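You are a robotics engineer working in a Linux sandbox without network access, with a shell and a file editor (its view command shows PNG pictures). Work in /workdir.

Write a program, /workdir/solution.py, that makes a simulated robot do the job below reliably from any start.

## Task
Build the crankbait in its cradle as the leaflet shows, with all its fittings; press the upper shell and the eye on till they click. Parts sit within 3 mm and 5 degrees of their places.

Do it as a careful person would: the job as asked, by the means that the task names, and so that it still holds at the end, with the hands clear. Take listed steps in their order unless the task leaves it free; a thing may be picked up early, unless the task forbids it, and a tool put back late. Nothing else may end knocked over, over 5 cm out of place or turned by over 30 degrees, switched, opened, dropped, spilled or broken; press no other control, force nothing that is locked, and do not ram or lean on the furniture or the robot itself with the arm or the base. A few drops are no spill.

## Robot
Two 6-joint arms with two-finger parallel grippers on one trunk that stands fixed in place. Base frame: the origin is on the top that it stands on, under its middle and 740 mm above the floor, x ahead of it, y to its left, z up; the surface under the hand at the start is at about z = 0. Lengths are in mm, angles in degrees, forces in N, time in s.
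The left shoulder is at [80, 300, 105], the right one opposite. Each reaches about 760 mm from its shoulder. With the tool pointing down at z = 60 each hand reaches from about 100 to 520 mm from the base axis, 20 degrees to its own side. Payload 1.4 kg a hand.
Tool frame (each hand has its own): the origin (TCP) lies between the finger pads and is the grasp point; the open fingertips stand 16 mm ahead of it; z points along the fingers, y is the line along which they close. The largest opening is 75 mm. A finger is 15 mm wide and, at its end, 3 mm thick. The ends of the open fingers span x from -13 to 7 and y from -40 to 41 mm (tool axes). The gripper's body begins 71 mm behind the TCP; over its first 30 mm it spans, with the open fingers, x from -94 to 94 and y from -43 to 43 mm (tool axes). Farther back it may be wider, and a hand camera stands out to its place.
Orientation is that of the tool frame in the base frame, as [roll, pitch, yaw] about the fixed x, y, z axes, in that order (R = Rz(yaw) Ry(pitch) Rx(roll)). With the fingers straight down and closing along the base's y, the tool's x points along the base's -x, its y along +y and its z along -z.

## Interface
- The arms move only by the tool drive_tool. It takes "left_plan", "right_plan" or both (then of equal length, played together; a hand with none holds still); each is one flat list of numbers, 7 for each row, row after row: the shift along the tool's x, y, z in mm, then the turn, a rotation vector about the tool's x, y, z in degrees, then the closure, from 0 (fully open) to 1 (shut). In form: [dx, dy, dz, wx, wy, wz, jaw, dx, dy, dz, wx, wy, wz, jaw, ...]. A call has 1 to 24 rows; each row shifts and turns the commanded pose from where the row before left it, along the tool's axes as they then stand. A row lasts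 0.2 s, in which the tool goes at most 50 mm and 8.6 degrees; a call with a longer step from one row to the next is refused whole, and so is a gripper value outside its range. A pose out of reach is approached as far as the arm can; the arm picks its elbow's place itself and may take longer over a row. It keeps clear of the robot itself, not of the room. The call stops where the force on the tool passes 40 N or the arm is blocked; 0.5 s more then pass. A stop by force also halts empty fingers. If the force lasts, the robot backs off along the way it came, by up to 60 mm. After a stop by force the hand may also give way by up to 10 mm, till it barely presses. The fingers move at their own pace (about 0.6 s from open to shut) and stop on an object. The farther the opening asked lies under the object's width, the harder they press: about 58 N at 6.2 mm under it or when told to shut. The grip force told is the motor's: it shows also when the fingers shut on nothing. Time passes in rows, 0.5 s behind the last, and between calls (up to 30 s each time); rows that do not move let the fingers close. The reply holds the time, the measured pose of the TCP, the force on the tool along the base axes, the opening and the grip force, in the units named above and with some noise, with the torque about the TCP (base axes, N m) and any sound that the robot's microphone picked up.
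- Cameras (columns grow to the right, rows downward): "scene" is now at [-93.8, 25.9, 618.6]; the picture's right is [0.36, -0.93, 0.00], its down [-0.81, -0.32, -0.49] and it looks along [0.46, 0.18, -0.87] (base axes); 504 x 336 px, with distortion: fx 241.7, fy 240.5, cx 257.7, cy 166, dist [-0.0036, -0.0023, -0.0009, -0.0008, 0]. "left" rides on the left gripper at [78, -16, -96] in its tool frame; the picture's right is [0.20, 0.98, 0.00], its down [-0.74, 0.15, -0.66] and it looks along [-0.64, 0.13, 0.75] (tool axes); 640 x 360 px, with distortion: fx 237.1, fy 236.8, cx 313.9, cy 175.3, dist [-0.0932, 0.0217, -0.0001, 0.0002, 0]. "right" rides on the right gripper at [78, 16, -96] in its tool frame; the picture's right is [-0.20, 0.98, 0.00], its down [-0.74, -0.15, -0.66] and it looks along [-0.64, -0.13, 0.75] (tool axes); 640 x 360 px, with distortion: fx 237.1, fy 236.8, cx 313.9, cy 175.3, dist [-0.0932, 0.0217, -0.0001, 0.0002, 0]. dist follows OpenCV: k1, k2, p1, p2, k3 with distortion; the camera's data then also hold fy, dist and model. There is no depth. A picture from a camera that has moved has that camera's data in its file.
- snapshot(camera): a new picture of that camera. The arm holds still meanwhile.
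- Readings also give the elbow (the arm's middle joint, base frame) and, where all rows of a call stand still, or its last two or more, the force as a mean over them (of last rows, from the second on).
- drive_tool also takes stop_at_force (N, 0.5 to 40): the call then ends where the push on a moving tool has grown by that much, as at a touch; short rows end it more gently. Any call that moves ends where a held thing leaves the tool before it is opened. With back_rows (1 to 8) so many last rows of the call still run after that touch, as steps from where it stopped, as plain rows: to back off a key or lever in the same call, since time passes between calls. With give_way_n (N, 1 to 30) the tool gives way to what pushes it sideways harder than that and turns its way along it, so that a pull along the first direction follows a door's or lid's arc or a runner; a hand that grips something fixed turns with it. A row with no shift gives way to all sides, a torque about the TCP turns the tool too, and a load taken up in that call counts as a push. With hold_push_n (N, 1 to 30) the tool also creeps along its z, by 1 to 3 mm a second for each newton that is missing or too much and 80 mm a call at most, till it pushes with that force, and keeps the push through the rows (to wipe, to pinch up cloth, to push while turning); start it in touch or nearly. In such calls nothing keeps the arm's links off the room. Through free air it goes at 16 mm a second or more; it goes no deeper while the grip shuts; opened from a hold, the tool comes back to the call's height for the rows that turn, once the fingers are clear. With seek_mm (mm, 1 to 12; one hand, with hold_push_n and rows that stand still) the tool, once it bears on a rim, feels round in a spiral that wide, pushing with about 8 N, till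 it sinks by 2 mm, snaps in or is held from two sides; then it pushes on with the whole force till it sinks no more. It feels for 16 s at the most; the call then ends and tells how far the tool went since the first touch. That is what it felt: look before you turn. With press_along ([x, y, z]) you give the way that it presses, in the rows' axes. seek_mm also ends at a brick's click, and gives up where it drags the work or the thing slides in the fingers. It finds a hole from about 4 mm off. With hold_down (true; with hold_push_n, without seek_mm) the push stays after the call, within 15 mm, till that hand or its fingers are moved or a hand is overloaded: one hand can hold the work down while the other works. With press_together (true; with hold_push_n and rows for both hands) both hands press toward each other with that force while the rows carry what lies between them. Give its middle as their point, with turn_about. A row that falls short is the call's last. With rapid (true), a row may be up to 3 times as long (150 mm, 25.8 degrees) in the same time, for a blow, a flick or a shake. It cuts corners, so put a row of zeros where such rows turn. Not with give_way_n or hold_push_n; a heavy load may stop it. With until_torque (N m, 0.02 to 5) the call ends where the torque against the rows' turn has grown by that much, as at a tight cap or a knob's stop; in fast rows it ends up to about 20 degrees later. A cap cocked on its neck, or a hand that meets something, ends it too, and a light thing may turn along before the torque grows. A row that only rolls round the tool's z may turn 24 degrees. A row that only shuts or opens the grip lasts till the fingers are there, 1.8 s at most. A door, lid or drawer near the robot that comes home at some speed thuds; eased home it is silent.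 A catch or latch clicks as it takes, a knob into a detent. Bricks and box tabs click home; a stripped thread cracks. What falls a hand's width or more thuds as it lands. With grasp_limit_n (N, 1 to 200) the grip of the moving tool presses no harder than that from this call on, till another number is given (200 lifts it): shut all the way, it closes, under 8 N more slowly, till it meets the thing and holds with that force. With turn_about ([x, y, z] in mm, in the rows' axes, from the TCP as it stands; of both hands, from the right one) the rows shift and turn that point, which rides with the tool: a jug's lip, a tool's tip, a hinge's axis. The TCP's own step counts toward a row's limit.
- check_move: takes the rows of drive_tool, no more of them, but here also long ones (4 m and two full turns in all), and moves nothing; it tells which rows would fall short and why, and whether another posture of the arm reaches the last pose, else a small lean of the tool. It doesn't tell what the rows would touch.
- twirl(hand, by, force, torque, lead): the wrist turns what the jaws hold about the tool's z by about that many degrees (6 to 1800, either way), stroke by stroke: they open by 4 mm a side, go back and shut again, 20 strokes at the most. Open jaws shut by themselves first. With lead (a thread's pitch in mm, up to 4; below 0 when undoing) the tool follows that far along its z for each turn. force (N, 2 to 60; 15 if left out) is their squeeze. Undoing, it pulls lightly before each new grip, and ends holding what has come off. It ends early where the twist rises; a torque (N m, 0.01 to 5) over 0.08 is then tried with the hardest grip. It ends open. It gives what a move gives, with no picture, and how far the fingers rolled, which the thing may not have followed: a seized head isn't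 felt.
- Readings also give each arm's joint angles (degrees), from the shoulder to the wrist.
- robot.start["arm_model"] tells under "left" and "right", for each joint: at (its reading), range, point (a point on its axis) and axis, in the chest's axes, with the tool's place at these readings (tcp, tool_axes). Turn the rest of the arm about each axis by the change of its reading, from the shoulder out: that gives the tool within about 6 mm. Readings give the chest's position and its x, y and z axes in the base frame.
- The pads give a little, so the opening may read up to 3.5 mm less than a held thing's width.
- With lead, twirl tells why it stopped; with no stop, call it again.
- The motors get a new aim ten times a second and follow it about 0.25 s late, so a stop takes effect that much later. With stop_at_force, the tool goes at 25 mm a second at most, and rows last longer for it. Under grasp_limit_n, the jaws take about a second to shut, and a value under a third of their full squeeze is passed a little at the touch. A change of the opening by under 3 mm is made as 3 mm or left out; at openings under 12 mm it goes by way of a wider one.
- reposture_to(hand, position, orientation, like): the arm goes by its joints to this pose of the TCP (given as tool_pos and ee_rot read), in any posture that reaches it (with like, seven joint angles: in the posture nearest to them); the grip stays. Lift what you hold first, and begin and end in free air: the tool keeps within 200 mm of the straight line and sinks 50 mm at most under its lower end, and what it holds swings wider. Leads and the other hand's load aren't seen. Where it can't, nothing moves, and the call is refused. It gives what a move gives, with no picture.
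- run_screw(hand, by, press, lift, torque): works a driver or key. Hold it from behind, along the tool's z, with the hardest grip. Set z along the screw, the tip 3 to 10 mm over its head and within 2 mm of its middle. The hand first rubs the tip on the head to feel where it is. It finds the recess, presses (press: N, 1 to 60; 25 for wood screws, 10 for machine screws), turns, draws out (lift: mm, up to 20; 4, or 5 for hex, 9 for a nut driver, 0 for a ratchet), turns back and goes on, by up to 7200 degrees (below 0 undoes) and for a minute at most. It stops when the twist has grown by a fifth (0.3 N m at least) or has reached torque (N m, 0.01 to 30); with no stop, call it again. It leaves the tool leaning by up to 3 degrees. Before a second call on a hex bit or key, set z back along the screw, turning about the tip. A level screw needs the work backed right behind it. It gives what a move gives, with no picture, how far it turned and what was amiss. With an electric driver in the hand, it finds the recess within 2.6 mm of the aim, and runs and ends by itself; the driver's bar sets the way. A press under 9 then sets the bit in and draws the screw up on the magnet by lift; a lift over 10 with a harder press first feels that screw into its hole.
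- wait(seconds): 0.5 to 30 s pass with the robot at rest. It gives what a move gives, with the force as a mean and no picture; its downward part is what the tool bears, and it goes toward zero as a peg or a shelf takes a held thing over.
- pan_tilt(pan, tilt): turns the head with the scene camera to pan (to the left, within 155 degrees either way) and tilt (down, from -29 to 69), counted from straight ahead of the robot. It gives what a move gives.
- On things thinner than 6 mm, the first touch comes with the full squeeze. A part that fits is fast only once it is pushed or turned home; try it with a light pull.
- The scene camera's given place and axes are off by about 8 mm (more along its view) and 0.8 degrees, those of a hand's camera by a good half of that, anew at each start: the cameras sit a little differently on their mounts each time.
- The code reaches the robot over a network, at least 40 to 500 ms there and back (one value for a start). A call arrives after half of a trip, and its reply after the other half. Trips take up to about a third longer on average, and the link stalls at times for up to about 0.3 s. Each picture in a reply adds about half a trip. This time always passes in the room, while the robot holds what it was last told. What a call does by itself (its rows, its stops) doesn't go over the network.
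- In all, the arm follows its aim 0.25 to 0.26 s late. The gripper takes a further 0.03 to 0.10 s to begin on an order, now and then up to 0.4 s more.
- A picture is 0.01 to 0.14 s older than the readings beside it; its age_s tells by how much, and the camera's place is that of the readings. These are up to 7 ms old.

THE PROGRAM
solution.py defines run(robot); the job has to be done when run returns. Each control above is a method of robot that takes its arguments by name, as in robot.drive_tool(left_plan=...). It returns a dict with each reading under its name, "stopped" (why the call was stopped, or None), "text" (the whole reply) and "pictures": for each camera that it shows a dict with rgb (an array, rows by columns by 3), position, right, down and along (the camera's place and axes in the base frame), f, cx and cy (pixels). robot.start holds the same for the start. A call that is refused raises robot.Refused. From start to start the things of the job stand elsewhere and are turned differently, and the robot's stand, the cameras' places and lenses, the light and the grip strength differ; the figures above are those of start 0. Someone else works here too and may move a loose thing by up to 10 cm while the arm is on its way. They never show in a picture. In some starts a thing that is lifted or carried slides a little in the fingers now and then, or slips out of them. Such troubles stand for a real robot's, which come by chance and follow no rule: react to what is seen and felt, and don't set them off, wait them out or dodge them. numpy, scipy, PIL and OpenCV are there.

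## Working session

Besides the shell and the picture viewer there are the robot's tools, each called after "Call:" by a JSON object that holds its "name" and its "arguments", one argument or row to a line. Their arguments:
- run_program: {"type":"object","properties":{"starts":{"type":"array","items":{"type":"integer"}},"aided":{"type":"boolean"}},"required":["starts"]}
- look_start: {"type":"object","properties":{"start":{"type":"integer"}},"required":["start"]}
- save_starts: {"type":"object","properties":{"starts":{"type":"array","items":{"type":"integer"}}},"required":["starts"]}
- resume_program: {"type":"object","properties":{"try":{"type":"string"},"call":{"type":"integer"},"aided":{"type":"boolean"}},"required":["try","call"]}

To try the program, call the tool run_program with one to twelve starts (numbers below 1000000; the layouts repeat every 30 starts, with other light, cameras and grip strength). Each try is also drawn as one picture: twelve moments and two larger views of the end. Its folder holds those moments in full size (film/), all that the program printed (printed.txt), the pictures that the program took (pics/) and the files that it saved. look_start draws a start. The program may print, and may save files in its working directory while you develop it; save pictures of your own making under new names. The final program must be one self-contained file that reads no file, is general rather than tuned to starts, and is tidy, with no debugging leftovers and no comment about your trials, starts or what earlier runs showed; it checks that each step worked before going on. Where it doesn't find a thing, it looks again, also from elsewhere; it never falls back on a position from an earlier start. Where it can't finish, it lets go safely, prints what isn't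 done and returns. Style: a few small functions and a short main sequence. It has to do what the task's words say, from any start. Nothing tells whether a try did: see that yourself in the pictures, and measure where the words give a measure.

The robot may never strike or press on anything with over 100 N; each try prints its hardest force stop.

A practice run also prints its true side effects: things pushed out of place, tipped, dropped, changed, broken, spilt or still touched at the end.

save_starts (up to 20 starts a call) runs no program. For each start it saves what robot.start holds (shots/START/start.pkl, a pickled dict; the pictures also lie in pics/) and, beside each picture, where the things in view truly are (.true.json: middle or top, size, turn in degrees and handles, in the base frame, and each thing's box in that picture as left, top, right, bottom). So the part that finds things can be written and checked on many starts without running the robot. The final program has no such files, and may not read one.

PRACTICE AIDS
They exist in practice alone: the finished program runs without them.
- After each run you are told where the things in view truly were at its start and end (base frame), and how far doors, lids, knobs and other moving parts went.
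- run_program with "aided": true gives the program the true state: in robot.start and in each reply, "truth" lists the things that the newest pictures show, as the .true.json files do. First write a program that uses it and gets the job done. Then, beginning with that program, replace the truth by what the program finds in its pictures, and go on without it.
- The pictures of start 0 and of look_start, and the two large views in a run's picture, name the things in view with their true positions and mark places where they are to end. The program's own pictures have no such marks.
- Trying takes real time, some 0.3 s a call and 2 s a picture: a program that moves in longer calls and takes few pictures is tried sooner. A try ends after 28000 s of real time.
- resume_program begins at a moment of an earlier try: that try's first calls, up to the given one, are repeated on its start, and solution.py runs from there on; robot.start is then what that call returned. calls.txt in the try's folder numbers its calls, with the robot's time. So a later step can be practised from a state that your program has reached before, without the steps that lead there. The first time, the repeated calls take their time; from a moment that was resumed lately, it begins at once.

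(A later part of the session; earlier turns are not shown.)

```bash
cd /workdir; cat src/j_skills.py src/z_main.py; cat x_common.py x6.py
```

```text
# ---------------------------------------------------------------- handling the parts

def calibrate(arm):
    """Finds where a camera truly sits on its hand, from how the fingers show."""
    views, T = [], inv(arm.mount)
    for opening in (75, 50, 25):
        arm.set_jaws(opening)
        picture = arm.snapshot()
        picture.camera = at()
        views.append((picture, fingers(arm.opening)))
    cov = spread(4, 4, 4, .4, .4, .4)
    arm.mount = inv(fit(views, best(locate(*view, [T], cov, 14) for view in views).T, cov, prior=T).T)


def refit(bench, arm, part, reach):
    """Fits a lying part anew from where the hand is."""
    sigmas = (reach / 4, reach / 4, *((.1, .1, .1) if part.flat else (3, 3, 3)), reach / 3)
    found = locate(bench.look(arm), part.shape, [part.T], sigmas, reach)
    if found.score < SURE:
        raise Trouble(f'the {part.name} is not where it was')
    part.put(found.T, part.anchor)


def in_hand(offset, *sigmas):
    """A spread along the tool's axes and about the pads, told in the axes of what they hold."""
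    pads = at(1, 0, 11)
    J = np.array([unstep(inv(offset) @ pads @ step(d) @ inv(pads) @ offset) for d in .01 * np.eye(6)]).T / .01
    return J @ spread(*sigmas) @ J.T


def track(bench, arm):
    """Sees how a part sits in the fingers. Shiny parts mirror false edges, so it takes more to move them."""
    part, picture = arm.load, bench.look(arm)
    cov = spread(.7, .7, .1, .1, .1, 2) if part.shiny else in_hand(part.offset, .4, .5, .4, 1, 3, 2)
    found = fit([(picture, part.shape)], part.T, cov, (2.5, 2, 1.5))
    if found.score < .75:
        pivots = [arm.T @ at(z=11) @ turn(y=angle) @ at(z=-11) @ part.offset for angle in range(-24, 25, 8)]
        slid = locate(picture, part.shape, pivots, in_hand(part.offset, 3, .7, 3, 2, 6, 4), 14)
        found = slid if slid.score > found.score + (.25 if part.shiny else .1) else found
    if found.score > .62:
        part.put(found.T, arm)
    return picture


def release(bench, arm):
    """Opens the fingers a little and lifts them clear."""
    part, arm.load = arm.load, None
    if part:
        part.put(part.T, bench.table)
    arm.set_jaws(arm.opening + 2 * GAP)
    rise(arm)


def rise(arm):
    for height in (HOVER, HOVER / 2, HOVER / 4):
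        if arm.solve(at(z=height) @ arm.T)[1] > -1:
            return arm.move(at(z=height) @ arm.T, 8)


def descend(arm, T):
    """Goes down to a pose, and makes up for how far the hand lags."""
    lag = 0
    for _ in range(3):
        arm.move(at(z=-lag) @ T, 5)
        if arm.T[2, 3] - T[2, 3] < .7:
            break
        lag += min(arm.T[2, 3] - T[2, 3], 1.5)


def pick(bench, part):
    arm, grip, pose, _, _ = route(bench, part)
    part.put(pose, part.anchor)
    arm.set_jaws(grip.width + 2 * GAP)
    travel(bench, arm, at(z=HOVER) @ part.T @ grip.T)
    refit(bench, arm, part, 20)
    arm.settle(at(z=18) @ part.T @ grip.T)
    refit(bench, arm, part, 8)
    descend(arm, part.T @ grip.T)
    arm.set_jaws(0, 45)
    if not .4 * grip.width < arm.opening or abs(arm.opening - grip.width + 1.5) > (7 if part.shell else 3):
        release(bench, arm)
        raise Trouble(f'the fingers missed the {part.name}')
    bench.look(arm)
    part.offset = step(unstep(inv(arm.T) @ part.T @ grip.T) * [1, 0, 1, 0, 1, 0]) @ inv(grip.T)
    part.anchor, part.flat, arm.load, arm.gripping = arm, False, part, arm.opening
    rise(arm)
    track(bench, arm)


class Seat:
    """The place that a held part goes to, and the tool poses over it."""

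    def __init__(self, part, anchor, T):
        self.part, self.anchor, self.offset = part, anchor, inv(anchor.T) @ T

    @property
    def T(self):
        return self.anchor.T @ self.offset

    def over(self, z, shift=(0, 0), tilt=np.eye(4)):
        return at(*shift, z) @ self.T @ tilt @ inv(self.part.offset)

    def miss(self):
        return (self.part.T - self.T)[:3, 3]


def watch(bench, arm):
    return bench.look(arm) if arm.load.shiny else track(bench, arm)


def line_up(bench, arm, seat, *place):
    """Brings a held part to a place over its seat, till the camera shows it there."""
    for _ in range(3):
        arm.settle(seat.over(*place))
        watch(bench, arm)
        if norm((seat.over(*place) - arm.T)[:2, 3]) < .7:
            break


def hook_in(bench, arm, part, seat):
    """Dips one corner of a T head into its recess, slides it into the corner there, and lays it flat."""
    corner, way, angles = part.corner
    tilt, way = at(*corner) @ turn(*angles) @ inv(at(*corner)), seat.T[:2, :2] @ way
    if arm.solve(seat.over(0, way, tilt))[1] < 1:
        return work_in(bench, arm, part, seat)
    line_up(bench, arm, seat, part.depth + 3, -2 * way, tilt)
    descend(arm, seat.over(part.depth - .7, -2 * way, tilt))
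    bench.look(arm)
    arm.move(seat.over(0, 2 * way, tilt), 1.5)
    bench.look(arm)
    arm.settle(seat.over(-.5), free=False)
    watch(bench, arm)
    return part.shiny or seat.miss()[2] < part.depth - 1.5


def work_in(bench, arm, part, seat):
    """Lowers a part into its seat with a wiggle, and feels for the way in if it stands on the rim."""
    line_up(bench, arm, seat, part.depth + 4)
    shift = (2.5, 0) if part.name == 'rattle 2' and not hasattr(part, 'tried') else (0, 0)
    part.tried = True
    arm.move(seat.over(part.depth, shift), 2)
    arm.settle(seat.over(max(part.depth - 5, part.rise - 1.5), shift), free=False)
    eye = watch(bench, arm).eye
    if seat.miss()[2] > part.depth - 1.6 and not part.corner:
        print('   rim', part.name, seat.miss().round(1))
        ray = unit(part.T[:3, 3] - eye)
        part.put(at(*ray * np.clip(.7 * (part.depth - seat.miss()[2]) / ray[2], -2, 2)) @ part.T, arm)
        arm.play([arm.aim + arm.trim] * 2, hold_push_n=8, seek_mm=4, press_along=(-arm.T[2, :3]).tolist())
        watch(bench, arm)
        print('   sought', seat.miss().round(1))
    if seat.miss()[2] < part.depth - 1.6 and part.depth > 5:
        arm.settle(seat.over(part.rise - 1.5), free=False)
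        watch(bench, arm)
    print('   end', part.name, seat.miss().round(1))
    return seat.miss()[2] < max(part.depth - 4, 1.4 + part.rise)


def insert(bench, arm, part, end):
    """Brings a held part over its seat and puts it in; false if it will not go."""
    seat = Seat(part, part.host, at(z=-part.rise) @ end)
    for _ in range(3):
        travel(bench, arm, seat.over(HOVER))
        track(bench, arm)
        if not (bench.cradle.seen or bench.parts[0].seen):
            return False
        if (hook_in if part.corner and part.name != 'hanger 1' else work_in)(bench, arm, part, seat):
            release(bench, arm)
            part.put(part.goal, part.host)
            return True
        rise(arm)
    return False


def set_down(bench, arm, part, end):
    seat = Seat(part, bench.table, end)
    travel(bench, arm, seat.over(HOVER / 2))
    track(bench, arm)
    arm.settle(seat.over(4))
    track(bench, arm)
    arm.settle(seat.over(-1.5), free=False)
    release(bench, arm)


def place(bench, part):
    """Takes a held part to its seat, or to the mat where that cannot be done with this grip."""
    arm, _, _, end, seat = route(bench, part)
    if seat and not insert(bench, arm, part, end):
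        (arm, _, _, end, _), seat = route(bench, part, aside=True), False
    if not seat:
        set_down(bench, arm, part, end)


def seated(part, lift=0):
    """Whether a part lies in its seat, or at most so much over it."""
    turned = inv(part.goal) @ part.T
    miss, askew = moved(turned, part.shape.middle) - part.shape.middle, tilt_of(turned)
    if part.slug:
        return norm(miss[:2]) < 2.5 and abs(miss[2]) < 4 and min(askew, 180 - askew) < 20
    return norm(miss[:2]) < 2 and -2 < miss[2] < 1.6 + lift and askew < (8 if part.round else 4) and (part.round or abs(yaw_of(turned)) < 4)


def press(bench, part, spot):
    """Pushes on a spot of a part with the shut fingers; true if it clicks."""
    x, y, z = moved(part.goal, [*spot, part.shape.corners[:, 2].max()])
    tools = np.array([pinch(x, y, z, z, yaw, lean) for yaw in range(0, 360, 15) for lean in range(-30, 41, 5)])
    ground = bench.ground()
    costs = np.array([effort(arm, at(z=6) @ tools, -2 * GAP, ground) + 10 * (1 + tools[:, 2, 2]) + arm.parked for arm in bench.arms])
    a, k = np.unravel_index(costs.argmin(), costs.shape)
    if not np.isfinite(costs[a, k]):
        raise Trouble(f'no hand can press the {part.name}')
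    arm, aim = bench.arms[a], inv(part.goal) @ tools[k]
    arm.set_jaws(0, 30)
    travel(bench, arm, at(z=HOVER) @ part.goal @ aim)
    bench.look(arm)
    arm.settle(at(z=10) @ part.goal @ aim)
    bench.look(arm)
    arm.move(at(z=2) @ part.goal @ aim, 3)
    clicks = arm.clicks
    for force in (10, 20, 30):
        arm.play([arm.aim + arm.trim] * 10, hold_push_n=force, press_along=(-arm.T[2, :3]).tolist())
        if arm.clicks > clicks:
            break
    rise(arm)
    return arm.clicks > clicks


# ---------------------------------------------------------------- the job

def recover(bench):
    """After trouble: gives up a part that has left the fingers, and lifts the hands clear."""
    for arm in bench.arms:
        if arm.load and arm.opening < arm.gripping / 2:
            part, arm.load = arm.load, None
            part.put(at(z=12 - part.middle[2]) @ part.T, bench.table)
        if not arm.parked and arm.T[2, 3] < 90:
            rise(arm)


def advance(bench, part):
    """Brings a part one step nearer to its seat; true once it is there."""
    if part.anchor not in bench.arms:
        if not (part.flat and part.anchor is bench.board.anchor):
            find(bench, part)
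            if seated(part, 6 if part.spots else 0):
                return not part.spots or any(press(bench, part, spot) for spot in part.spots)
            level_off(bench, part)
        pick(bench, part)
    place(bench, part)
    return False


def install(bench, part):
    for _ in range(12):
        try:
            if advance(bench, part):
                break
        except Trouble as trouble:
            print(f'{trouble}; trying again')
            part.flat = False
            recover(bench)
    else:
        raise Trouble(f'the {part.name} would not go in')
    part.placed = True
    if part.shell:
        bench.mark(part, at(*part.T[:2, 3], part.goal[2, 3], yaw_of(part.T)))
    else:
        part.put(part.goal, part.host)


def run(robot):
    bench = Bench(robot)
    try:
        for arm in bench.arms:
            calibrate(arm)
        take_stock(bench)
        for part in bench.parts:
            install(bench, part)
    except Trouble as trouble:
        print(f'Stopped: {trouble}. Not done:', ', '.join(part.name for part in bench.parts if not part.placed))
    for arm in bench.arms:
        park(bench, arm)


import pickle, time, traceback
np.set_printoptions(precision=2,suppress=True,linewidth=200)
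CAP=470; LOG=[]; TAG=['']
class Spy:
    """counts calls, keeps texts and truth"""
    def __init__(s,robot,n=0): s.robot,s.start,s.n,s.truth,s.Refused=robot,robot.start,n,[],robot.Refused
    def __getattr__(s,name):
        if name.startswith('__'): raise AttributeError(name)
        def call(**kw):
            if s.n>=CAP: raise RuntimeError('cap')
            r=getattr(s.robot,name)(**kw); s.n+=1
            if name=='snapshot': s.truth=r.get('truth') or []
            else: s.last=r
            LOG.append(dict(kind=name,n=s.n,tag=TAG[0],kw=kw,r={k:v for k,v in r.items() if k not in('pictures','truth')}))
            if r.get('stopped') or 'click' in r['text'] or 'thud' in r['text']: print('  #%d'%s.n,TAG[0],r.get('stopped'),[l for l in r['text'].split('\n') if 'click' in l or 'thud' in l])
            return r
        return call
_look=Bench.look
def _logged(bench,arm):
    p=_look(bench,arm); import sys
    e=dict(kind='look',n=bench.robot.n,tag=TAG[0],where=sys._getframe(1).f_code.co_name+str(sys._getframe(1).f_lineno)+'<'+sys._getframe(2).f_code.co_name,side=arm.side,rgb=p.rgb.astype(np.uint8),cal=(p.focal,p.centre,p.lens),camera=p.camera,tool=arm.T,q=arm.q,aim=arm.aim+arm.trim,opening=arm.opening,push=arm.push,
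        T={t.name:t.T for t in bench.known()},seen=[t.name for t in bench.things if t.seen],truth=bench.robot.truth,fits=[])
    LOG.append(e); p.entry=e; e['rgb']=cv2.imencode('.png',e['rgb'])[1]; return p
Bench.look=_logged
_locate=locate; _fit=fit
WSUNK,RSUNK=WEIGHT.sunk,RATTLE.sunk
def note(picture,shape,f,guess):
    if hasattr(picture,'entry'): picture.entry['fits'].append(([k for k,v in globals().items() if v is shape][:1],f.T,f.score,f.count,guess))
    return f
def locate(picture,shape,guesses,cov,*a,**k): return note(picture,shape,_locate(picture,shape,guesses,cov,*a,**k),guesses[0])
def fit(views,T,*a,**k):
    import sys
    f=_fit(views,T,*a,**k)
    return note(*views[0],f,T) if sys._getframe(1).f_code.co_name=='track' else f
def dump(): pickle.dump(LOG,open('log.pkl','wb'))
def checkpoint(bench,name):
    spy=bench.robot; bench.robot=None
    for a in bench.arms: a.robot=None
    shapes={id(v):k for k,v in globals().items() if isinstance(v,Shape)}
    class P(pickle.Pickler):
        def persistent_id(s,o):
            if isinstance(o,Shape): return shapes.get(id(o))
            if isinstance(o,type) and globals().get(o.__name__) is o and o.__module__==Shape.__module__: return o.__name__
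    import io,zlib; f=io.BytesIO(); P(f).dump(bench); open(f'ck_{spy.n}.z','wb').write(zlib.compress(f.getvalue()))
    bench.robot=spy
    for a in bench.arms: a.robot=spy
    print('#%d'%spy.n,name)
def restore(robot,data,n):
    import io,zlib,base64
    class U(pickle.Unpickler):
        def persistent_load(s,k): return globals()[k]
    bench=U(io.BytesIO(zlib.decompress(base64.b64decode(data)))).load(); bench.robot=Spy(robot,n); bench.robot.last=robot.start
    for a in bench.arms: a.robot=bench.robot
    return bench
_install=install; _advance=advance; _run=run; _find=find
def install(bench,part):
    TAG[0]=part.name; checkpoint(bench,part.name); _install(bench,part)
def find(bench,part):
    _find(bench,part)
    if part.anchor is part.host and (part.spots or not seated(part)): print('   in seat?',part.name,(moved(inv(part.goal),part.middle)-part.shape.middle).round(1),unstep(inv(part.goal)@part.T)[3:].round(1))
def run(robot):
    try: _run(Spy(robot))
    except Exception: traceback.print_exc()
    finally: dump()
```

```bash
cd /workdir; cat src/a_geo.py src/b_shape.py src/c_models.py
```

```text
"""Builds the crankbait in its cradle, in the order of the leaflet.

Every thing is found by fitting its drawn shape to the edges in a hand camera's
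picture. The arms are steered by those fits, since their own readings are off by
more than the half millimetre of play that the fittings have.
Lengths are in mm, angles in degrees; poses are 4 x 4 matrices.
"""
import contextlib
import itertools

import cv2
import numpy as np
from scipy.linalg import block_diag
from scipy.ndimage import gaussian_filter1d
from scipy.spatial import ConvexHull
from scipy.spatial.transform import Rotation

norm = np.linalg.norm
UP = np.array([0., 0., 1.])


class Trouble(Exception):
    """A step did not work."""


# ---------------------------------------------------------------- poses

def step(v):
    """The pose made of a shift v[:3] and a rotation vector v[3:]."""
    T = np.eye(4)
    T[:3, :3] = cv2.Rodrigues(np.radians(np.array(v[3:], float)))[0]
    T[:3, 3] = v[:3]
    return T


def unstep(T):
    return np.r_[T[:3, 3], Rotation.from_matrix(T[:3, :3]).as_rotvec(degrees=True)]


def at(x=0., y=0., z=0., yaw=0.):
    return step([x, y, z, 0, 0, yaw])


def turn(x=0., y=0., z=0.):
    return step([0, 0, 0, x, y, z])


def frame(axes, origin):
    u, _, vt = np.linalg.svd(np.array(axes, float).T)
    T = at(*origin)
    T[:3, :3] = u @ vt
    return T


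def inv(T):
    R = np.eye(4)
    R[:3, :3] = T[:3, :3].T
    R[:3, 3] = -T[:3, 3] @ T[:3, :3]
    return R


def moved(T, points):
    return np.asarray(points, float) @ T[:3, :3].T + T[:3, 3]


def unit(v):
    return v / (norm(v, axis=-1, keepdims=True) + 1e-12)


def yaw_of(T):
    return np.degrees(np.arctan2(T[1, 0], T[0, 0]))


def tilt_of(T):
    return np.degrees(np.arccos(np.clip(T[2, 2], -1, 1)))


def wrap(angle):
    return (angle + 180) % 360 - 180


# ---------------------------------------------------------------- shapes

def level(outline, z):
    return np.c_[np.array(outline, float), np.full(len(outline), z)]


def closed(outline, z):
    return level([*outline, outline[0]], z)


def prism(outline, low, high):
    return np.vstack([level(outline, low), level(outline, high)])


def box(x0, x1, y0, y1):
    return [(x0, y0), (x1, y0), (x1, y1), (x0, y1)]


def circle(x, y, radius, n=16):
    a = np.arange(n) * 2 * np.pi / n
    return np.c_[x + radius * np.cos(a), y + radius * np.sin(a)]


def lathe(*rings):
    return np.vstack([level(circle(0, 0, radius, 24), z) for radius, z in rings])


def along(starts, ends, gap):
    """Points about a gap apart on the given segments, with their directions."""
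    count = np.maximum(1, np.round(norm(ends - starts, axis=1) / gap)).astype(int)
    k = np.repeat(np.arange(len(count)), count)
    part = (np.arange(len(k)) - (np.cumsum(count) - count)[k] + .5) / count[k]
    return starts[k] + part[:, None] * (ends - starts)[k], unit(ends - starts)[k]


class Shape:
    """Convex solids, and lines drawn on them.

    A tint is the change of colour across an edge, from the inside outward or
    from the left of a line to its right; all zero if it may be any. Supports
    are further solids whose own edges are not looked for. Loose and sunk are the
    shapes that show of it on the table and in its seat.
    """
    blur = 1

    def __init__(self, colour, solids, tint=None, lines=(), gap=1., supports=()):
        self.solids, self.supports = [np.array(s, float) for s in solids], list(supports)
        self.faces = [np.unique(ConvexHull(s).equations.round(6), axis=0) for s in self.solids]
        self.balls = [(s.mean(0), norm(s - s.mean(0), axis=1).max()) for s in self.solids]
        self.colour, self.tint, self.gap, self.loose, self.sunk = colour, tint, gap, self, self
        inner = np.vstack([s.mean(0) + k * (s - s.mean(0)) for s in self.supports[:1] or self.solids for k in (.75, .45)])
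        self.inner = inner[::len(inner) // 50 + 1]
        self.corners = np.vstack(self.solids + self.supports)
        self.middle, self.marks = (self.corners.min(0) + self.corners.max(0)) / 2, []
        for line, line_tint in lines:
            points, ways = along(line[:-1], line[1:], gap)
            self.marks.append((points, ways, np.tile(line_tint, (len(points), 1))))

    def hides(self, eye, points, margin=0., short=.6):
        """Which of the points have this shape between them and the eye."""
        hidden, rays = np.zeros(len(points), bool), points - eye
        length = norm(rays, axis=1)
        for faces, (centre, radius) in zip(self.faces, self.balls):
            toward = centre - eye
            near = toward @ toward - (rays @ toward / length) ** 2 < (radius + 2 * abs(margin)) ** 2
            if near.any():
                rate = rays[near] @ faces[:, :3].T + 1e-9
                meet = (margin - faces[:, 3] - faces[:, :3] @ eye) / rate
                enter, leave = np.where(rate < 0, meet, 0).max(1), np.where(rate > 0, meet, np.inf).min(1)
                hidden[near] |= enter < np.minimum(leave, 1 - short / length[near])
        return hidden

    def facing(self, up):
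        return self

    def edges(self, eye):
        """Points, directions and tints of the edges that show from the eye."""
        found = [(p[k], w[k], t[k]) for p, w, t in self.marks for k in [~self.hides(eye, p)]]
        for solid in self.solids if self.tint is not None else ():
            ahead = unit(solid.mean(0) - eye)
            side = unit(np.cross(ahead, [.31, .53, .79]))
            flat = (solid - eye) @ np.c_[side, np.cross(side, ahead)] / ((solid - eye) @ ahead)[:, None]
            rim = solid[cv2.convexHull(flat.astype(np.float32), returnPoints=False).ravel()]
            points, ways = along(rim, np.roll(rim, -1, 0), self.gap)
            outside = points + .3 * unit(np.cross(points - eye, ways))
            k = ~self.hides(eye, outside, short=-1000)
            found.append((points[k], ways[k], np.tile(self.tint, (k.sum(), 1))))
        return [np.vstack(column) for column in zip(*found)]


class Steel(Shape):
    """A polished solid: its sides mirror the ground, and only what faces up shows grey, with a soft edge."""
    blur = 2

    def facing(self, up):
        heights = self.corners @ up
        return Shape(self.colour, [self.corners[heights > heights.max() - 4]], self.tint, gap=self.gap)


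# ---------------------------------------------------------------- the things

ANY, LIGHTER, DARKER = (0, 0, 0), (1, 1, 1), (-1, -1, -1)
# A colour is a range of log(red / green) and of log(blue / green), both counted from the mat's.
MAT, WOOD = [(-.08, .075), (-.09, .06)], [(.3, .56), (-.36, -.02)]
GREY, CREAM, GREEN = [(.13, .28), (.1, .25)], [(.15, .3), (-.05, .09)], [(-.6, .5), (-1.6, -.38)]
BRASS, YELLOW = [(.1, .8), (-2, -.45)], [(.2, .65), (-2.5, -.5)]
ORANGE, RED = [(.5, 1.4), (-1.4, .05)], [(.75, 2), (-.22, .3)]
FLANK = np.array([(-80, 3), (-77, 8), (-70, 14.5), (-58, 21), (-42, 25.5), (-25, 27), (-5, 26.5),
                  (17, 23.6), (38, 19.6), (58, 15.2), (80, 10)])
OUTLINE = np.vstack([FLANK * (1, -1), FLANK[::-1]])
POCKETS = [(-30, 2, 7.6), (-7, 2, 7.6), (15, 4, 6.1), (36, 3, 6.1)]
RECESSES = [(-19, -16.9), (24, -12.4)]
SLIT = at(-52.4, -9.3, 0, 225)
SOCKET = (-60.5, 4)
SLAB = prism(box(-90, 90, -100, 100), 0, 12)


def half_width(x):
    return np.interp(x, *FLANK.T)


def belly(x0, x1):
    return [(x, -half_width(x)) for x in (x0, *(x for x in FLANK[:, 0] if x0 < x < x1), x1)]


def lower_shell():
    """Origin in the middle of the flat face; x toward the tail, the belly at -y."""
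    rim = [(-80, 3), *belly(-80, -63.5)], [*belly(-60.5, -21.5)]
    for (x, y), end in zip(RECESSES, (21.5, 80)):
        rim[1].extend((x + u, y + v) for u, v in [(-2.5, -3.5), (-8.5, -3.5), (-8.5, 3.5),
                                                  (8.5, 3.5), (8.5, -3.5), (2.5, -3.5)])
        rim[1].extend(belly(x + 2.5, end))
    tail = [(80, 3.5), (71.5, 3.5), (71.5, 7), (64.5, 7)]
    rim[1].extend([*np.array(tail) * (1, -1), *tail[::-1], *FLANK[::-1]])
    slit = moved(SLIT, level([(11, -1.75), (0, -1.75), (0, 1.75), (11, 1.75)], 0))
    lines = [level(r, 0) for r in rim] + [slit] + [closed(circle(*p)[::-1], 0) for p in POCKETS]
    pegs = [prism(circle(x, y, 2.5, 8), 0, 5) for x, y in [(-48, 11), (54, 0)]]
    return Shape(CREAM, [prism(OUTLINE, -14, 0), *pegs], lines=[(line, (-.6, -.6, -1)) for line in lines], gap=1.5)


def upper_shell():
    """Origin in the middle of the flat face, which lies downward."""
    body = np.vstack([prism(OUTLINE, 0, 7.6), level(OUTLINE * (.996, .972), 11.5), level(OUTLINE * (.96, .885), 14)])
    lines = [(closed(circle(*SOCKET, 6.5, 24), 14), (-.5, 1, -.5))]
    for x in -28 + 18.1 * np.arange(6):
        y = .8 * half_width(x)
        lines += [(level([(x + 3, -6), (x + 1.9, 0), (x + 1.9 + .098 * y, y)], 14), (.3, 1, 0)),
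                  (level([(x - 1 - .156 * y, y), (x - 1, 0), (x + 1.1, -6)], 14), (.3, 1, 0))]
    return Shape(GREEN, [body], ANY, lines, gap=2)


def cradle():
    """Origin on the table under the shell's middle."""
    pins = [prism(circle(x, y, 4, 12), 10, 18) for x, y in
            [(-84.5, 0), (-40, 30.5), (-40, -30.5), (48, 22.2), (48, -22.2)]]
    lines = [(closed(box(-112, 135.5, -49, 49), 10), (-1, 0, -.6)), (closed(OUTLINE, 10), ANY)]
    return Shape(GREY, [*pins, prism(box(80.7, 111, -5, 5), 10, 21)], LIGHTER, lines, 2.5,
                 [prism(box(-113, 137, -50, 50), 0, 10)])


def board():
    """The board of the fittings; origin on the table under its middle."""
    rings = [prism(circle(x, 70, radius, 24), 12.3, 16.4) for x, radius in [(-68, 12), (-22, 12), (24, 10.5), (68, 10.5)]]
    rails = prism(box(-67, -37, 0, 12), 12, 18)
    return Shape(WOOD, rings, (1, .5, 0), [(closed(box(-89.5, 89.5, -99.5, 99.5), 11.7), (-1, 0, 0))], 2.5, [SLAB, rails])


def hanger():
    """Origin under the middle of the T head; the ring lies toward -y."""
    turns = np.radians(np.linspace(-19, -341, 18))
    ring = np.c_[6.1 * np.sin(turns), 6.1 * np.cos(turns) - 17.5]
    rim = [*ring, (2, -3), (8, -3), (8, 3), (-8, 3), (-8, -3), (-2, -3)]
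    solids = [prism(p, 0, 2.5) for p in (box(-8, 8, -3, 3), box(-2, 2, -13, 0), ring)]
    lines = closed(rim, 2.5), closed(circle(0, -17.5, 3.5)[::-1], 2.5)
    return Shape(GREY, solids, lines=[(line, ANY) for line in lines], gap=.7)


def fin():
    """Origin under the front of the T head; the blade lies toward +x."""
    blades = [[(17, -side), (17, 8 * side), (45, 22 * side), (59, 22 * side), (49, 0)] for side in (1, -1)]
    return Shape(RED, [prism(p, 0, 3) for p in (box(0, 6, -6.5, 6.5), box(1, 18, -3, 3), *blades)], (-.28, 1, 0))


def lip():
    """Stands on edge; origin in the middle of the tab's end, the blade toward +x."""
    half = np.array([(15.3, 10.8), (21, 14), (40, 14), (46, 9.8), (48, 0)])
    plates = box(0, 17, -10.8, 10.8), [*half, *half * (1, -1)]
    return Shape(ORANGE, [prism(p, -1.4, 1.4)[:, [0, 2, 1]] for p in plates], (-1, 1.2, -.3))


def eye():
    body = lathe((4.7, 0), (5.9, 2), (6, 4.5), (5.7, 7), (4.3, 8))
    return Shape(YELLOW, [body], (-.2, -.5, 1), [(closed(circle(0, 0, 3.3), 8), (1, 1, 0))], gap=.7)


def slug(radius, colour, tint):
    """A weight or rattle; origin in the middle of its foot."""
    rim = circle(0, 0, radius - 1.15, 24)
    ends = [(closed(rim, 20), (-.5, -.5, -1)), (closed(rim[::-1], 0), (-.5, -.5, -1))] if colour is GREY else []
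    shape = Shape(colour, [lathe((radius - 1, 0), (radius, 1), (radius, 19), (radius - 1, 20))], tint, ends, .8)
    shape.loose = Steel(GREY, shape.solids, DARKER, gap=.8) if colour is GREY else shape
    shape.sunk = Shape(colour, [lathe((radius + .6, 10.5), (radius, 19), (radius - 1, 20))], tint, gap=.8)
    return shape


def fingers(opening):
    """The two fingers, in the tool frame."""
    cuts = [(16, 7, -4.5, 0, 0, 2.8), (-9, 6.4, -27, .8, 1.2, 7.7), (-30, 6.5, -47, 1.6, 2.4, 16.2)]
    solids = []
    for side in (1, -1):
        rings = [[(x, side * (opening / 2 + y), z) for x, y in [(near, a), (near, thick), (far, b), (far, b + 2)]]
                 for z, near, far, a, b, thick in cuts]
        solids += [rings[0] + rings[1], rings[1] + rings[2]]
    return Shape(None, solids, ANY, gap=1.5)


def palm(opening):
    """What of the hand lies behind the fingers and may stand in a picture."""
    return Shape(None, [[(x, side * (opening / 2 + y), z) for z, far, thick in [(-29, -47, 17), (-46, -70, 30), (-75, -70, 30)]
                   for x in (9, far) for y in (0, thick)] for side in (1, -1)] + [prism(box(-94, 9, -50, 50), -100, -44)])


LOWER, UPPER, CRADLE, BOARD = lower_shell(), upper_shell(), cradle(), board()
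RINGS = Shape(None, BOARD.solids, LIGHTER, gap=2)
HANGER, FIN, LIP, EYE = hanger(), fin(), lip(), eye()
WEIGHT, RATTLE = slug(6.9, GREY, LIGHTER), slug(5.5, BRASS, (-.25, 0, 1))
```

```bash
cd /workdir; cat src/d_fit.py src/e_arm.py
```

```text
# ---------------------------------------------------------------- fitting shapes to pictures

SURE = .45


class Picture:
    """A picture, where its camera stood, and what stands in the way in it."""

    def __init__(self, data, camera=None):
        self.rgb = data['rgb'].astype(np.float32)
        self.focal = np.array([data['f'], data.get('fy', data['f'])])
        self.centre = np.array([data['cx'], data['cy']])
        self.lens = np.array(data.get('dist', np.zeros(5)), float)
        self.size = np.array(self.rgb.shape[1::-1])
        told = frame([data['right'], data['down'], data['along']], data['position'])
        self.camera = told if camera is None else camera
        self.screens, self.above, self.filtered = [], None, {}
        logs = np.log(cv2.GaussianBlur(self.rgb, (0, 0), .7) + 8)
        self.hue = logs[..., ::2] - logs[..., 1:2]
        self.hue -= np.median(self.hue[within(self.hue, [(-.5, -.1), (-.4, .1)]) & (self.rgb[..., 1] > 40)], axis=0)
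        self.hue[self.rgb[..., 1] > 238] = np.mean(BRASS, 1)

    def images(self, shape):
        """The image to look for a shape's edges in, and the same in linear light.

        Steel is told by its hue alone, and brass gets its colour back where it glares.
        """
        kind = isinstance(shape, Steel), shape.colour is BRASS
        if kind not in self.filtered:
            image = self.rgb.copy()
            if isinstance(shape, Steel):
                image[:] = np.interp(self.hue[..., 1:], (0, .2), (180, 220))
            elif shape.colour is BRASS:
                image[..., 2] *= cv2.GaussianBlur(1 - grown(np.interp(image[..., 1], (225, 242), (0, 1)), 1), (0, 0), .7)
            self.filtered[kind] = image, (image / 255) ** 2.2
        return self.filtered[kind]

    def likeness(self, shape, T, shifts=np.zeros((1, 2))):
        """The share of a shape that has its colour, at each shift."""
        points = moved(T, shape.facing(T[2, :3]).inner)
        uv = self.pixels(points[self.shows(points, but=shape)])
        if shape.colour is None or len(uv) < 5:
            return np.ones(len(shifts))
        return within(sample(self.hue, uv[:, None] + shifts), shape.colour).mean(0)

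    @property
    def eye(self):
        return self.camera[:3, 3]

    def pixels(self, points):
        p = moved(inv(self.camera), points)
        depth = np.maximum(p[..., 2], 1e-3)
        x, y = np.clip(p[..., 0] / depth, -3, 3), np.clip(p[..., 1] / depth, -3, 3)
        k1, k2, p1, p2, _ = self.lens
        r = x * x + y * y
        grow = 1 + k1 * r + k2 * r * r
        return np.stack([x * grow + 2 * p1 * x * y + p2 * (r + 2 * x * x),
                         y * grow + 2 * p2 * x * y + p1 * (r + 2 * y * y)], -1) * self.focal + self.centre

    def rays(self, pixels):
        K = np.diag([*self.focal, 1.])
        K[:2, 2] = self.centre
        flat = cv2.undistortPointsIter(np.array(pixels, float).reshape(-1, 1, 2), K, self.lens,
                                       None, None, (3, 30, 1e-6))[:, 0]
        return unit(np.c_[flat, np.ones(len(flat))] @ self.camera[:3, :3].T)

    def on_level(self, pixels, z):
        rays = self.rays(pixels)
        return self.eye + rays * (z - self.eye[2]) / np.minimum(rays[:, 2:], -1e-3)

    def shows(self, points, but=None, border=4):
        """Which points are in the frame and behind none of the screens."""
        uv = self.pixels(points)
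        seen = ((uv > border) & (uv < self.size - 1 - border)).all(1)
        for shape, T, margin in self.screens:
            if shape is not but:
                seen &= ~shape.hides(moved(inv(T), self.eye), moved(inv(T), points), margin)
        return seen

    def edges(self, shape, T):
        """A shape's visible edges: their points on it, pixels, normals and tints."""
        points, ways, tints = shape.facing(T[2, :3]).edges(moved(inv(T), self.eye))
        k = self.shows(moved(T, points), but=shape)
        uv = self.pixels(moved(T, points[k]))
        way = unit(self.pixels(moved(T, points[k] + .1 * ways[k])) - uv)
        return points[k], uv, np.c_[-way[:, 1], way[:, 0]], tints[k]


def within(hue, colour):
    return ((hue > np.array(colour)[:, 0]) & (hue < np.array(colour)[:, 1])).all(-1)


def grown(image, radius):
    return cv2.dilate(image, cv2.getStructuringElement(cv2.MORPH_ELLIPSE, (2 * radius + 1,) * 2))


def sample(image, uv, how=cv2.INTER_LINEAR):
    uv = uv.astype(np.float32)
    return cv2.remap(image, uv[..., 0], uv[..., 1], how, borderMode=cv2.BORDER_REPLICATE)


def contrast(slope, tints):
    """The strength of colour slopes (edge, place, colour) of the kind that the tints ask."""
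    wanted = np.einsum('ijk,ik->ij', slope, unit(tints))
    return np.where(tints.any(1)[:, None], wanted, norm(slope, axis=2))


def find_edges(image, uv, normals, tints, reach):
    """How far along each normal the edge truly lies, and how much to trust that."""
    s = np.arange(-reach - 3, reach + 3.01, .25)
    line = uv[:, None] + s[:, None] * normals[:, None]
    aside = normals[:, None, ::-1] * [.6, -.6]
    light = sum(sample(image, line + k * aside, cv2.INTER_CUBIC) for k in (-1, 0, 1)) / 3
    shade = np.maximum(light, 1e-6) ** (1 / 2.2) * 255
    strength = contrast(4 * gaussian_filter1d(shade, 2, axis=1, order=1), tints)
    peak = (strength >= np.roll(strength, 1, 1)) & (strength >= np.roll(strength, -1, 1)) & (abs(s) <= reach)
    rank = np.sqrt(np.maximum(strength, 0)) * np.exp(-.7 * (s / reach) ** 2) * peak
    k, rows = rank.argmax(1), np.arange(len(uv))
    slope = gaussian_filter1d(light, 2, axis=1, order=1)
    inside = shade[rows, np.maximum(k - 8, 0)] + 10
    kind = np.where(tints.any(1)[:, None], tints / inside ** 1.2, slope[rows, k])
    slope = np.maximum(np.einsum('ijk,ik->ij', slope, kind), 0) + 1e-15
    offset = s[k]
    for _ in range(4):
        weight = slope * np.exp(-.5 * (s - offset[:, None]) ** 2)
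        offset = weight @ s / weight.sum(1)
    trust = np.clip((strength[rows, k] - 2.5) / 8, 0, 1) * peak[rows, k] * (abs(offset - s[k]) < 1)
    glare = ((shade.min(2) > 250) & (abs(s - offset[:, None]) < 2)).any(1)
    return offset, trust * np.where(glare, .3, 1)


class Fit:
    """A pose, the share of the edges that bear it out, and how well it is known."""

    def __init__(self, T, score=0., count=0, cov=None):
        self.T, self.score, self.count, self.cov = T, score, count, cov


def best(fits):
    return max(fits, key=lambda found: found.score, default=Fit(None))


def spread(*sigmas):
    return np.diag(np.square(np.array(sigmas, float)))


def upright(T, *sigmas):
    """A spread along the base's axes, told in the axes of a pose."""
    R = block_diag(T[:3, :3], T[:3, :3])
    return R.T @ spread(*sigmas) @ R


def fit(views, T, cov, reaches=(4, 3, 2, 1.5), prior=None):
    """Moves a pose till its shape's edges lie on those in the views (picture, shape).

    A seventh unknown takes up that all edges may seem a little too far out.
    """
    prior = T if prior is None else prior
    blur = views[0][1].blur
    firmness = np.linalg.inv(block_diag(cov, .15 ** 2 * blur ** 4))
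    for reach in reaches:
        J, miss, trust = [np.zeros((0, 7))], [[]], [[]]
        for picture, shape in views:
            points, uv, normals, tints = picture.edges(shape, T)
            if len(points):
                offset, weight = find_edges(picture.images(shape)[1], uv, normals, tints, reach + blur - 1)
                J.append(np.stack([((picture.pixels(moved(T @ step(d), points)) - uv) * normals).sum(1) / .01
                                   for d in .01 * np.eye(6)] + [np.ones(len(uv))], 1))
                miss.append(offset)
                trust.append(weight)
        J, miss, trust = np.vstack(J), np.concatenate(miss), np.concatenate(trust)
        off, change = np.r_[unstep(inv(prior) @ T), 0], np.zeros(7)
        for width in blur * np.geomspace(reach, max(.3, reach / 5), 5):
            weight = trust / (1 + ((miss - J @ change) / width) ** 2) ** 2 / (.4 * blur ** 2) ** 2
            H = J.T @ (weight[:, None] * J) + firmness
            change = np.linalg.solve(H, J.T @ (weight * miss) - firmness @ off)
        T = T @ step(change[:6])
    agree = np.minimum(1, 2 * trust) * np.exp(-((miss - J @ change) / (.8 * blur)) ** 4)
    colour = min(1, 6 / blur ** 2 * views[0][0].likeness(views[0][1], T)[0])
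    return Fit(T, colour * agree.sum() / max(len(agree), 15), len(agree), np.linalg.inv(H)[:6, :6])


def slide(picture, shape, T, reach):
    """The best shift of a shape across the picture, up to a reach in pixels: (score, pose)."""
    points, uv, normals, tints = picture.edges(shape, T)
    if len(points) < 10:
        return 0., T
    k = np.linspace(0, len(points) - 1, min(len(points), 120)).astype(int)
    uv, normals, tints = uv[k], normals[k], tints[k]
    stride = 1 if reach < 16 else 2
    s = np.arange(-reach, reach + 1, stride)
    shifts = np.stack(np.meshgrid(s, s), -1).reshape(-1, 2)
    soft = cv2.GaussianBlur(picture.images(shape)[0], (0, 0), .5 + .6 * stride)
    spots = uv[:, None] + shifts
    slope = (sample(soft, spots + normals[:, None]) - sample(soft, spots - normals[:, None])) / 2
    score = np.tanh(contrast(slope, tints) / 7).mean(0) - .05 * (shifts ** 2).sum(1) / reach ** 2
    score += .8 * np.minimum(picture.likeness(shape, T, shifts), .25)
    a, b = picture.rays([uv.mean(0), uv.mean(0) + shifts[score.argmax()]])
    return score.max(), at(*picture.eye) @ turn(*np.degrees(np.cross(a, b))) @ at(*-picture.eye) @ T


def locate(picture, shape, guesses, cov, reach=12, keep=3):
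    """The best fit of a shape near any of the guessed poses, with a spread in its own axes or sigmas in the base's."""
    slid = sorted(((*slide(picture, shape, T, reach), T) for T in guesses), key=lambda s: -s[0])
    fits = [fit([(picture, shape)], T, cov if np.ndim(cov) == 2 else upright(guess, *cov), (6, 4, 3, 2, 1.5), guess)
            for _, T, guess in slid[:keep]]
    return best(fits)



# ---------------------------------------------------------------- the arms

DOWN = turn(y=180)
JOINTS = [0, 1, 3, 4, 5, 6]
SLACK = np.array([.25, .7, .6, .5, .5, .5])
WIGGLE = np.outer([*np.linspace(2.1, .9, 10) * (-1) ** np.arange(10), 0], [.3, .7, -.55, .5, .55, .5])


def hand(x, y, z, yaw=0., lean=0.):
    """A tool pose with the fingers down, leaning toward the heading yaw."""
    return at(x, y, z, yaw) @ turn(y=-lean) @ DOWN


class Errors:
    """A Kalman filter for the gap between the arms' readings and the truth.

    For each arm it holds the joints' zeros and sag, the base's and the tool's
    offset, and a drift that holds only near the last posture. For each landmark
    it holds x, y and yaw.
    """
    ARM = np.array([1, 1.5, 1.5, 2.5, 2, 1.5, 0, 1, 1.5, 3, 3, 0, 3, 3, 3, .5, .7, .05,
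                    1, 1, 2, .5, .5, .5, .7, .7, .7, .2, .2, .2])

    def __init__(self):
        self.x, self.cov = np.zeros(0), np.zeros((0, 0))

    def add(self, values, sigmas):
        self.x, self.cov = np.r_[self.x, values], block_diag(self.cov, spread(*sigmas))
        return np.arange(len(self.x) - len(values), len(self.x))

    def fade(self, slots, kept, sigmas):
        scale = np.ones(len(self.x))
        scale[slots] = kept
        self.x, self.cov = self.x * scale, self.cov * np.outer(scale, scale)
        self.cov[slots, slots] += (1 - kept ** 2) * sigmas ** 2

    def learn(self, miss, slots, noise):
        """Takes in that miss(), which depends on these slots, should be zero, unless that is too unlikely."""
        def miss_at(x):
            self.x = x
            return miss()

        old, J = self.x, np.zeros((6, len(self.x)))
        now = miss_at(old)
        J[:, slots] = np.array([miss_at(old + d) - now for d in .01 * np.eye(len(old))[slots]]).T / .01
        firmness = np.linalg.inv(J @ self.cov @ J.T + noise)
        gain, x = self.cov @ J.T @ firmness, old
        for _ in range(3):
            surprise = miss_at(x) + J @ (old - x)
            x = old - gain @ surprise
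        likely = surprise @ firmness @ surprise < 80
        self.x, self.cov = (x, self.cov - gain @ J @ self.cov) if likely else (old, self.cov)
        return likely


class Mark:
    """The place of a landmark, kept in the filter."""

    def __init__(self, errors, T, thing):
        self.errors, self.thing, self.slots = errors, thing, errors.add([*T[:2, 3], yaw_of(T)], [20, 20, 8])

    @property
    def T(self):
        x, y, yaw = self.errors.x[self.slots]
        return at(x, y, 0, yaw)


class Linkage:
    """An arm's joints. Angles and poses may come in stacks."""

    def __init__(self, model, chest):
        self.rest, self.range, axes, points = (np.array(model[k], float)[JOINTS] for k in ('at', 'range', 'axis', 'point'))
        self.axes, self.points = unit(axes), points + chest
        self.tool = frame(model['tool_axes'], np.add(model['tcp'], chest))
        self.twists = np.zeros((6, 4, 4))
        self.twists[:, :3, :3] = np.cross(np.eye(3), self.axes[:, None])
        self.twists[:, :3, 3] = np.cross(self.points, self.axes)
        base, shoulder, elbow, hinge, swivel, roll = self.points
        wrist = roll + self.axes[5] * ((swivel - roll) @ self.axes[5])
        self.wrist = inv(self.tool) @ [*wrist, 1]
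        self.shoulder = (shoulder - base)[2] + 1j * norm((shoulder - base)[:2])
        self.senses = np.sign(self.axes[range(6), [2, 1, 1, 1, 0, 2]])
        self.lengths = norm(elbow - shoulder), norm(hinge - elbow), norm(wrist - hinge)

    def chain(self, q):
        """The tool's pose, and each joint's axis and place."""
        a = np.radians(q - self.rest)[..., None, None]
        links = np.eye(4) + np.sin(a) * self.twists + (1 - np.cos(a)) * (self.twists @ self.twists)
        for j in range(1, 6):
            links[..., j, :, :] = links[..., j - 1, :, :] @ links[..., j, :, :]
        axes, points = ((links[..., :3, :3] @ v[..., None])[..., 0] for v in (self.axes, self.points))
        return links[..., 5, :, :] @ self.tool, axes, points + links[..., :3, 3]

    def pose(self, q, errors=None):
        """The tool's pose as it reads or, given the arm's errors, as it truly is."""
        T, axes, points = self.chain(q)
        if errors is None:
            return T
        lever = np.cross(axes, (T @ [-30, 0, -110, 1])[..., None, :3] - points)[..., 2] / 300
        bent = self.chain(q + errors[:6] + errors[6:12] * lever)[0]
        return step(errors[12:18]) @ bent @ step(errors[18:24] + errors[24:])

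    def bends(self, T):
        """The angles between the links for a pose, by the plain geometry of the arm."""
        wrist = (T @ self.wrist)[..., :3] - self.points[0]
        heading = np.arctan2(wrist[..., 1], wrist[..., 0])
        x, y, z = ((T[..., 0, k] + 1j * T[..., 1, k]) * np.exp(-1j * heading) for k in range(3))
        pitch = np.arctan2(-z.real, -T[..., 2, 2])
        upper, fore, drop = self.lengths
        reach = wrist[..., 2] + 1j * norm(wrist[..., :2], axis=-1) - self.shoulder + drop * np.exp(1j * pitch)
        elbow = np.arccos(np.clip((abs(reach) ** 2 - upper ** 2 - fore ** 2) / (2 * upper * fore), -1, 1))
        lift = np.angle(reach / (upper + fore * np.exp(1j * elbow)))
        swivel, roll = np.arctan2(z.imag, np.hypot(z.real, T[..., 2, 2])), np.arctan2(-x.imag, y.imag)
        return self.senses * np.degrees(np.stack([heading, lift, elbow, pitch - lift - elbow, swivel, roll], -1))

    def solve(self, T, errors=None, rounds=5):
        """The angles for a pose, and the room that they have."""
        zero, aim = self.rest - self.bends(self.tool), T
        for _ in range(rounds):
            aim = aim @ np.linalg.solve(self.pose(zero + self.bends(aim), errors), T)
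        q = zero + self.bends(aim)
        return q, self.room(q, aim)

    def room(self, q, T):
        """How many degrees a posture keeps from the limits, a stretched elbow and the robot itself."""
        base = self.points[0]
        wrist, grip, camera = ((T @ point)[..., :3] for point in (self.wrist, [-28, 0, -37, 1], [64, 0, -131, 1]))
        clear = [norm((wrist - base)[..., :2], axis=-1) / 2 - 22, norm(grip[..., :2], axis=-1) - 110,
                 norm(grip - base + 18 * UP, axis=-1) - 152, norm(camera - base - 64 * UP, axis=-1) - 93,
                 norm(camera[..., :2], axis=-1) - 55, q[..., 2] - 25]
        return np.minimum(np.minimum(q - self.range[:, 0], self.range[:, 1] - q).min(-1), np.min(clear, 0) / 2)


class Arm:
    """One arm, steered in its joints: q is where they read, aim where they are told to go."""

    def __init__(self, robot, side, errors):
        self.robot, self.side, self.errors = robot, side, errors
        self.links = Linkage(robot.start['arm_model'][side], robot.start['chest position'])
        self.slots = errors.add(0 * Errors.ARM, Errors.ARM)
        self.read(robot.start)
        self.aim, self.seen_at, self.trim, self.jaw, self.load = self.q, self.q, np.zeros(6), 0., None
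        self.mount = inv(self.links.pose(self.q)) @ Picture(robot.start['pictures'][side]).camera
        self.told_mount, self.parked, self.clicks, self.gripping, self.snags = self.mount, False, 0, 0., []

    def read(self, reply):
        T = at(*reply[self.side + '_tool_pos'])
        T[:3, :3] = Rotation.from_euler('xyz', reply[self.side + '_ee_rot'], degrees=True).as_matrix()
        self.q = self.links.solve(T)[0]
        self.opening, self.push = reply[self.side + '_opening'], reply[self.side + '_contact_force'][2]

    def pose(self, q):
        return self.links.pose(q, self.errors.x[self.slots])

    @property
    def T(self):
        return self.pose(self.q)

    def solve(self, T, rounds=4):
        return self.links.solve(T, self.errors.x[self.slots], rounds)

    def rows(self, path):
        """Rows that take the aim through these angles; steps that are too long are halved."""
        path = np.vstack([self.aim, *path])
        while True:
            poses = self.links.pose(path)
            rows = np.array([[*unstep(inv(a) @ b), self.jaw] for a, b in zip(poses, poses[1:])])
            long = np.nonzero((norm(rows[:, :3], axis=1) > 45) | (norm(rows[:, 3:6], axis=1) > 8.3))[0]
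            if not len(long):
                return rows
            path = np.insert(path, long + 1, (path[long] + path[long + 1]) / 2, axis=0)

    def play(self, path, **options):
        """Runs the joints through these angles; false if the arm was stopped."""
        path = np.clip(np.array(path) - self.trim, *(self.links.range + (.3, -.3)).T)
        rows, self.parked = self.rows(path), False
        for k in range(0, len(rows), 24):
            reply = self.robot.drive_tool(**{self.side + '_plan': rows[k:k + 24].ravel().tolist()}, **options)
            self.read(reply)
            self.clicks += 'click' in reply['text']
            halted = reply['stopped'] or 'out of reach' in reply['text']
            self.aim = self.q if halted or 'hold_push_n' in options else path[-1]
            if self.load and self.opening < self.gripping / 2:
                raise Trouble(f'the {self.load.name} slipped out')
            if halted:
                return False
        return True

    def line(self, T, pace=12):
        """Angles along the straight way to a pose."""
        start = self.T
        way = unstep(inv(start) @ T)
        count = int(max(norm(way[:3]) / pace, norm(way[3:]) / 5)) + 1
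        path, room = self.solve(np.array([start @ step(way * (k + 1) / count) for k in range(count)]))
        if room[-1] < -1.5:
            raise Trouble(f'the {self.side} arm does not reach there')
        return path

    def lead(self, path):
        """A path with each joint led by as much as its friction holds it back."""
        return path + SLACK * np.clip((path - np.vstack([self.q, path[:-1]])) * len(path) / .1, -1, 1)

    def move(self, T, pace=12):
        path = self.line(T, pace)
        return self.play([*self.lead(path), self.lead(path)[-1], path[-1]])

    def settle(self, T, free=True):
        """Goes to a pose exactly: a dying wiggle of all joints gets past their friction."""
        for _ in range(3):
            path = self.line(T)
            self.play([*self.lead(path), *(path[-1] + WIGGLE * self.links.senses)])
            miss = np.clip(self.q - path[-1], -1.5, 1.5) * free
            self.trim = self.trim + miss * np.where(abs(miss) > .45, .8, .3)
            if abs(miss).max() < .55:
                break

    def set_jaws(self, opening, force=200):
        self.jaw = float(np.clip(1 - opening / 75, 0, 1))
        self.play([self.aim + self.trim], grasp_limit_n=force)

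    def snapshot(self):
        picture = Picture(self.robot.snapshot(camera=self.side)['pictures'][self.side])
        picture.arm = self
        picture.q = self.q = self.links.solve(picture.camera @ inv(self.told_mount))[0]
        self.errors.fade(self.slots[24:], .8 * np.exp(-norm(self.q - self.seen_at) / 25), Errors.ARM[24:])
        self.seen_at = self.q
        return picture
```

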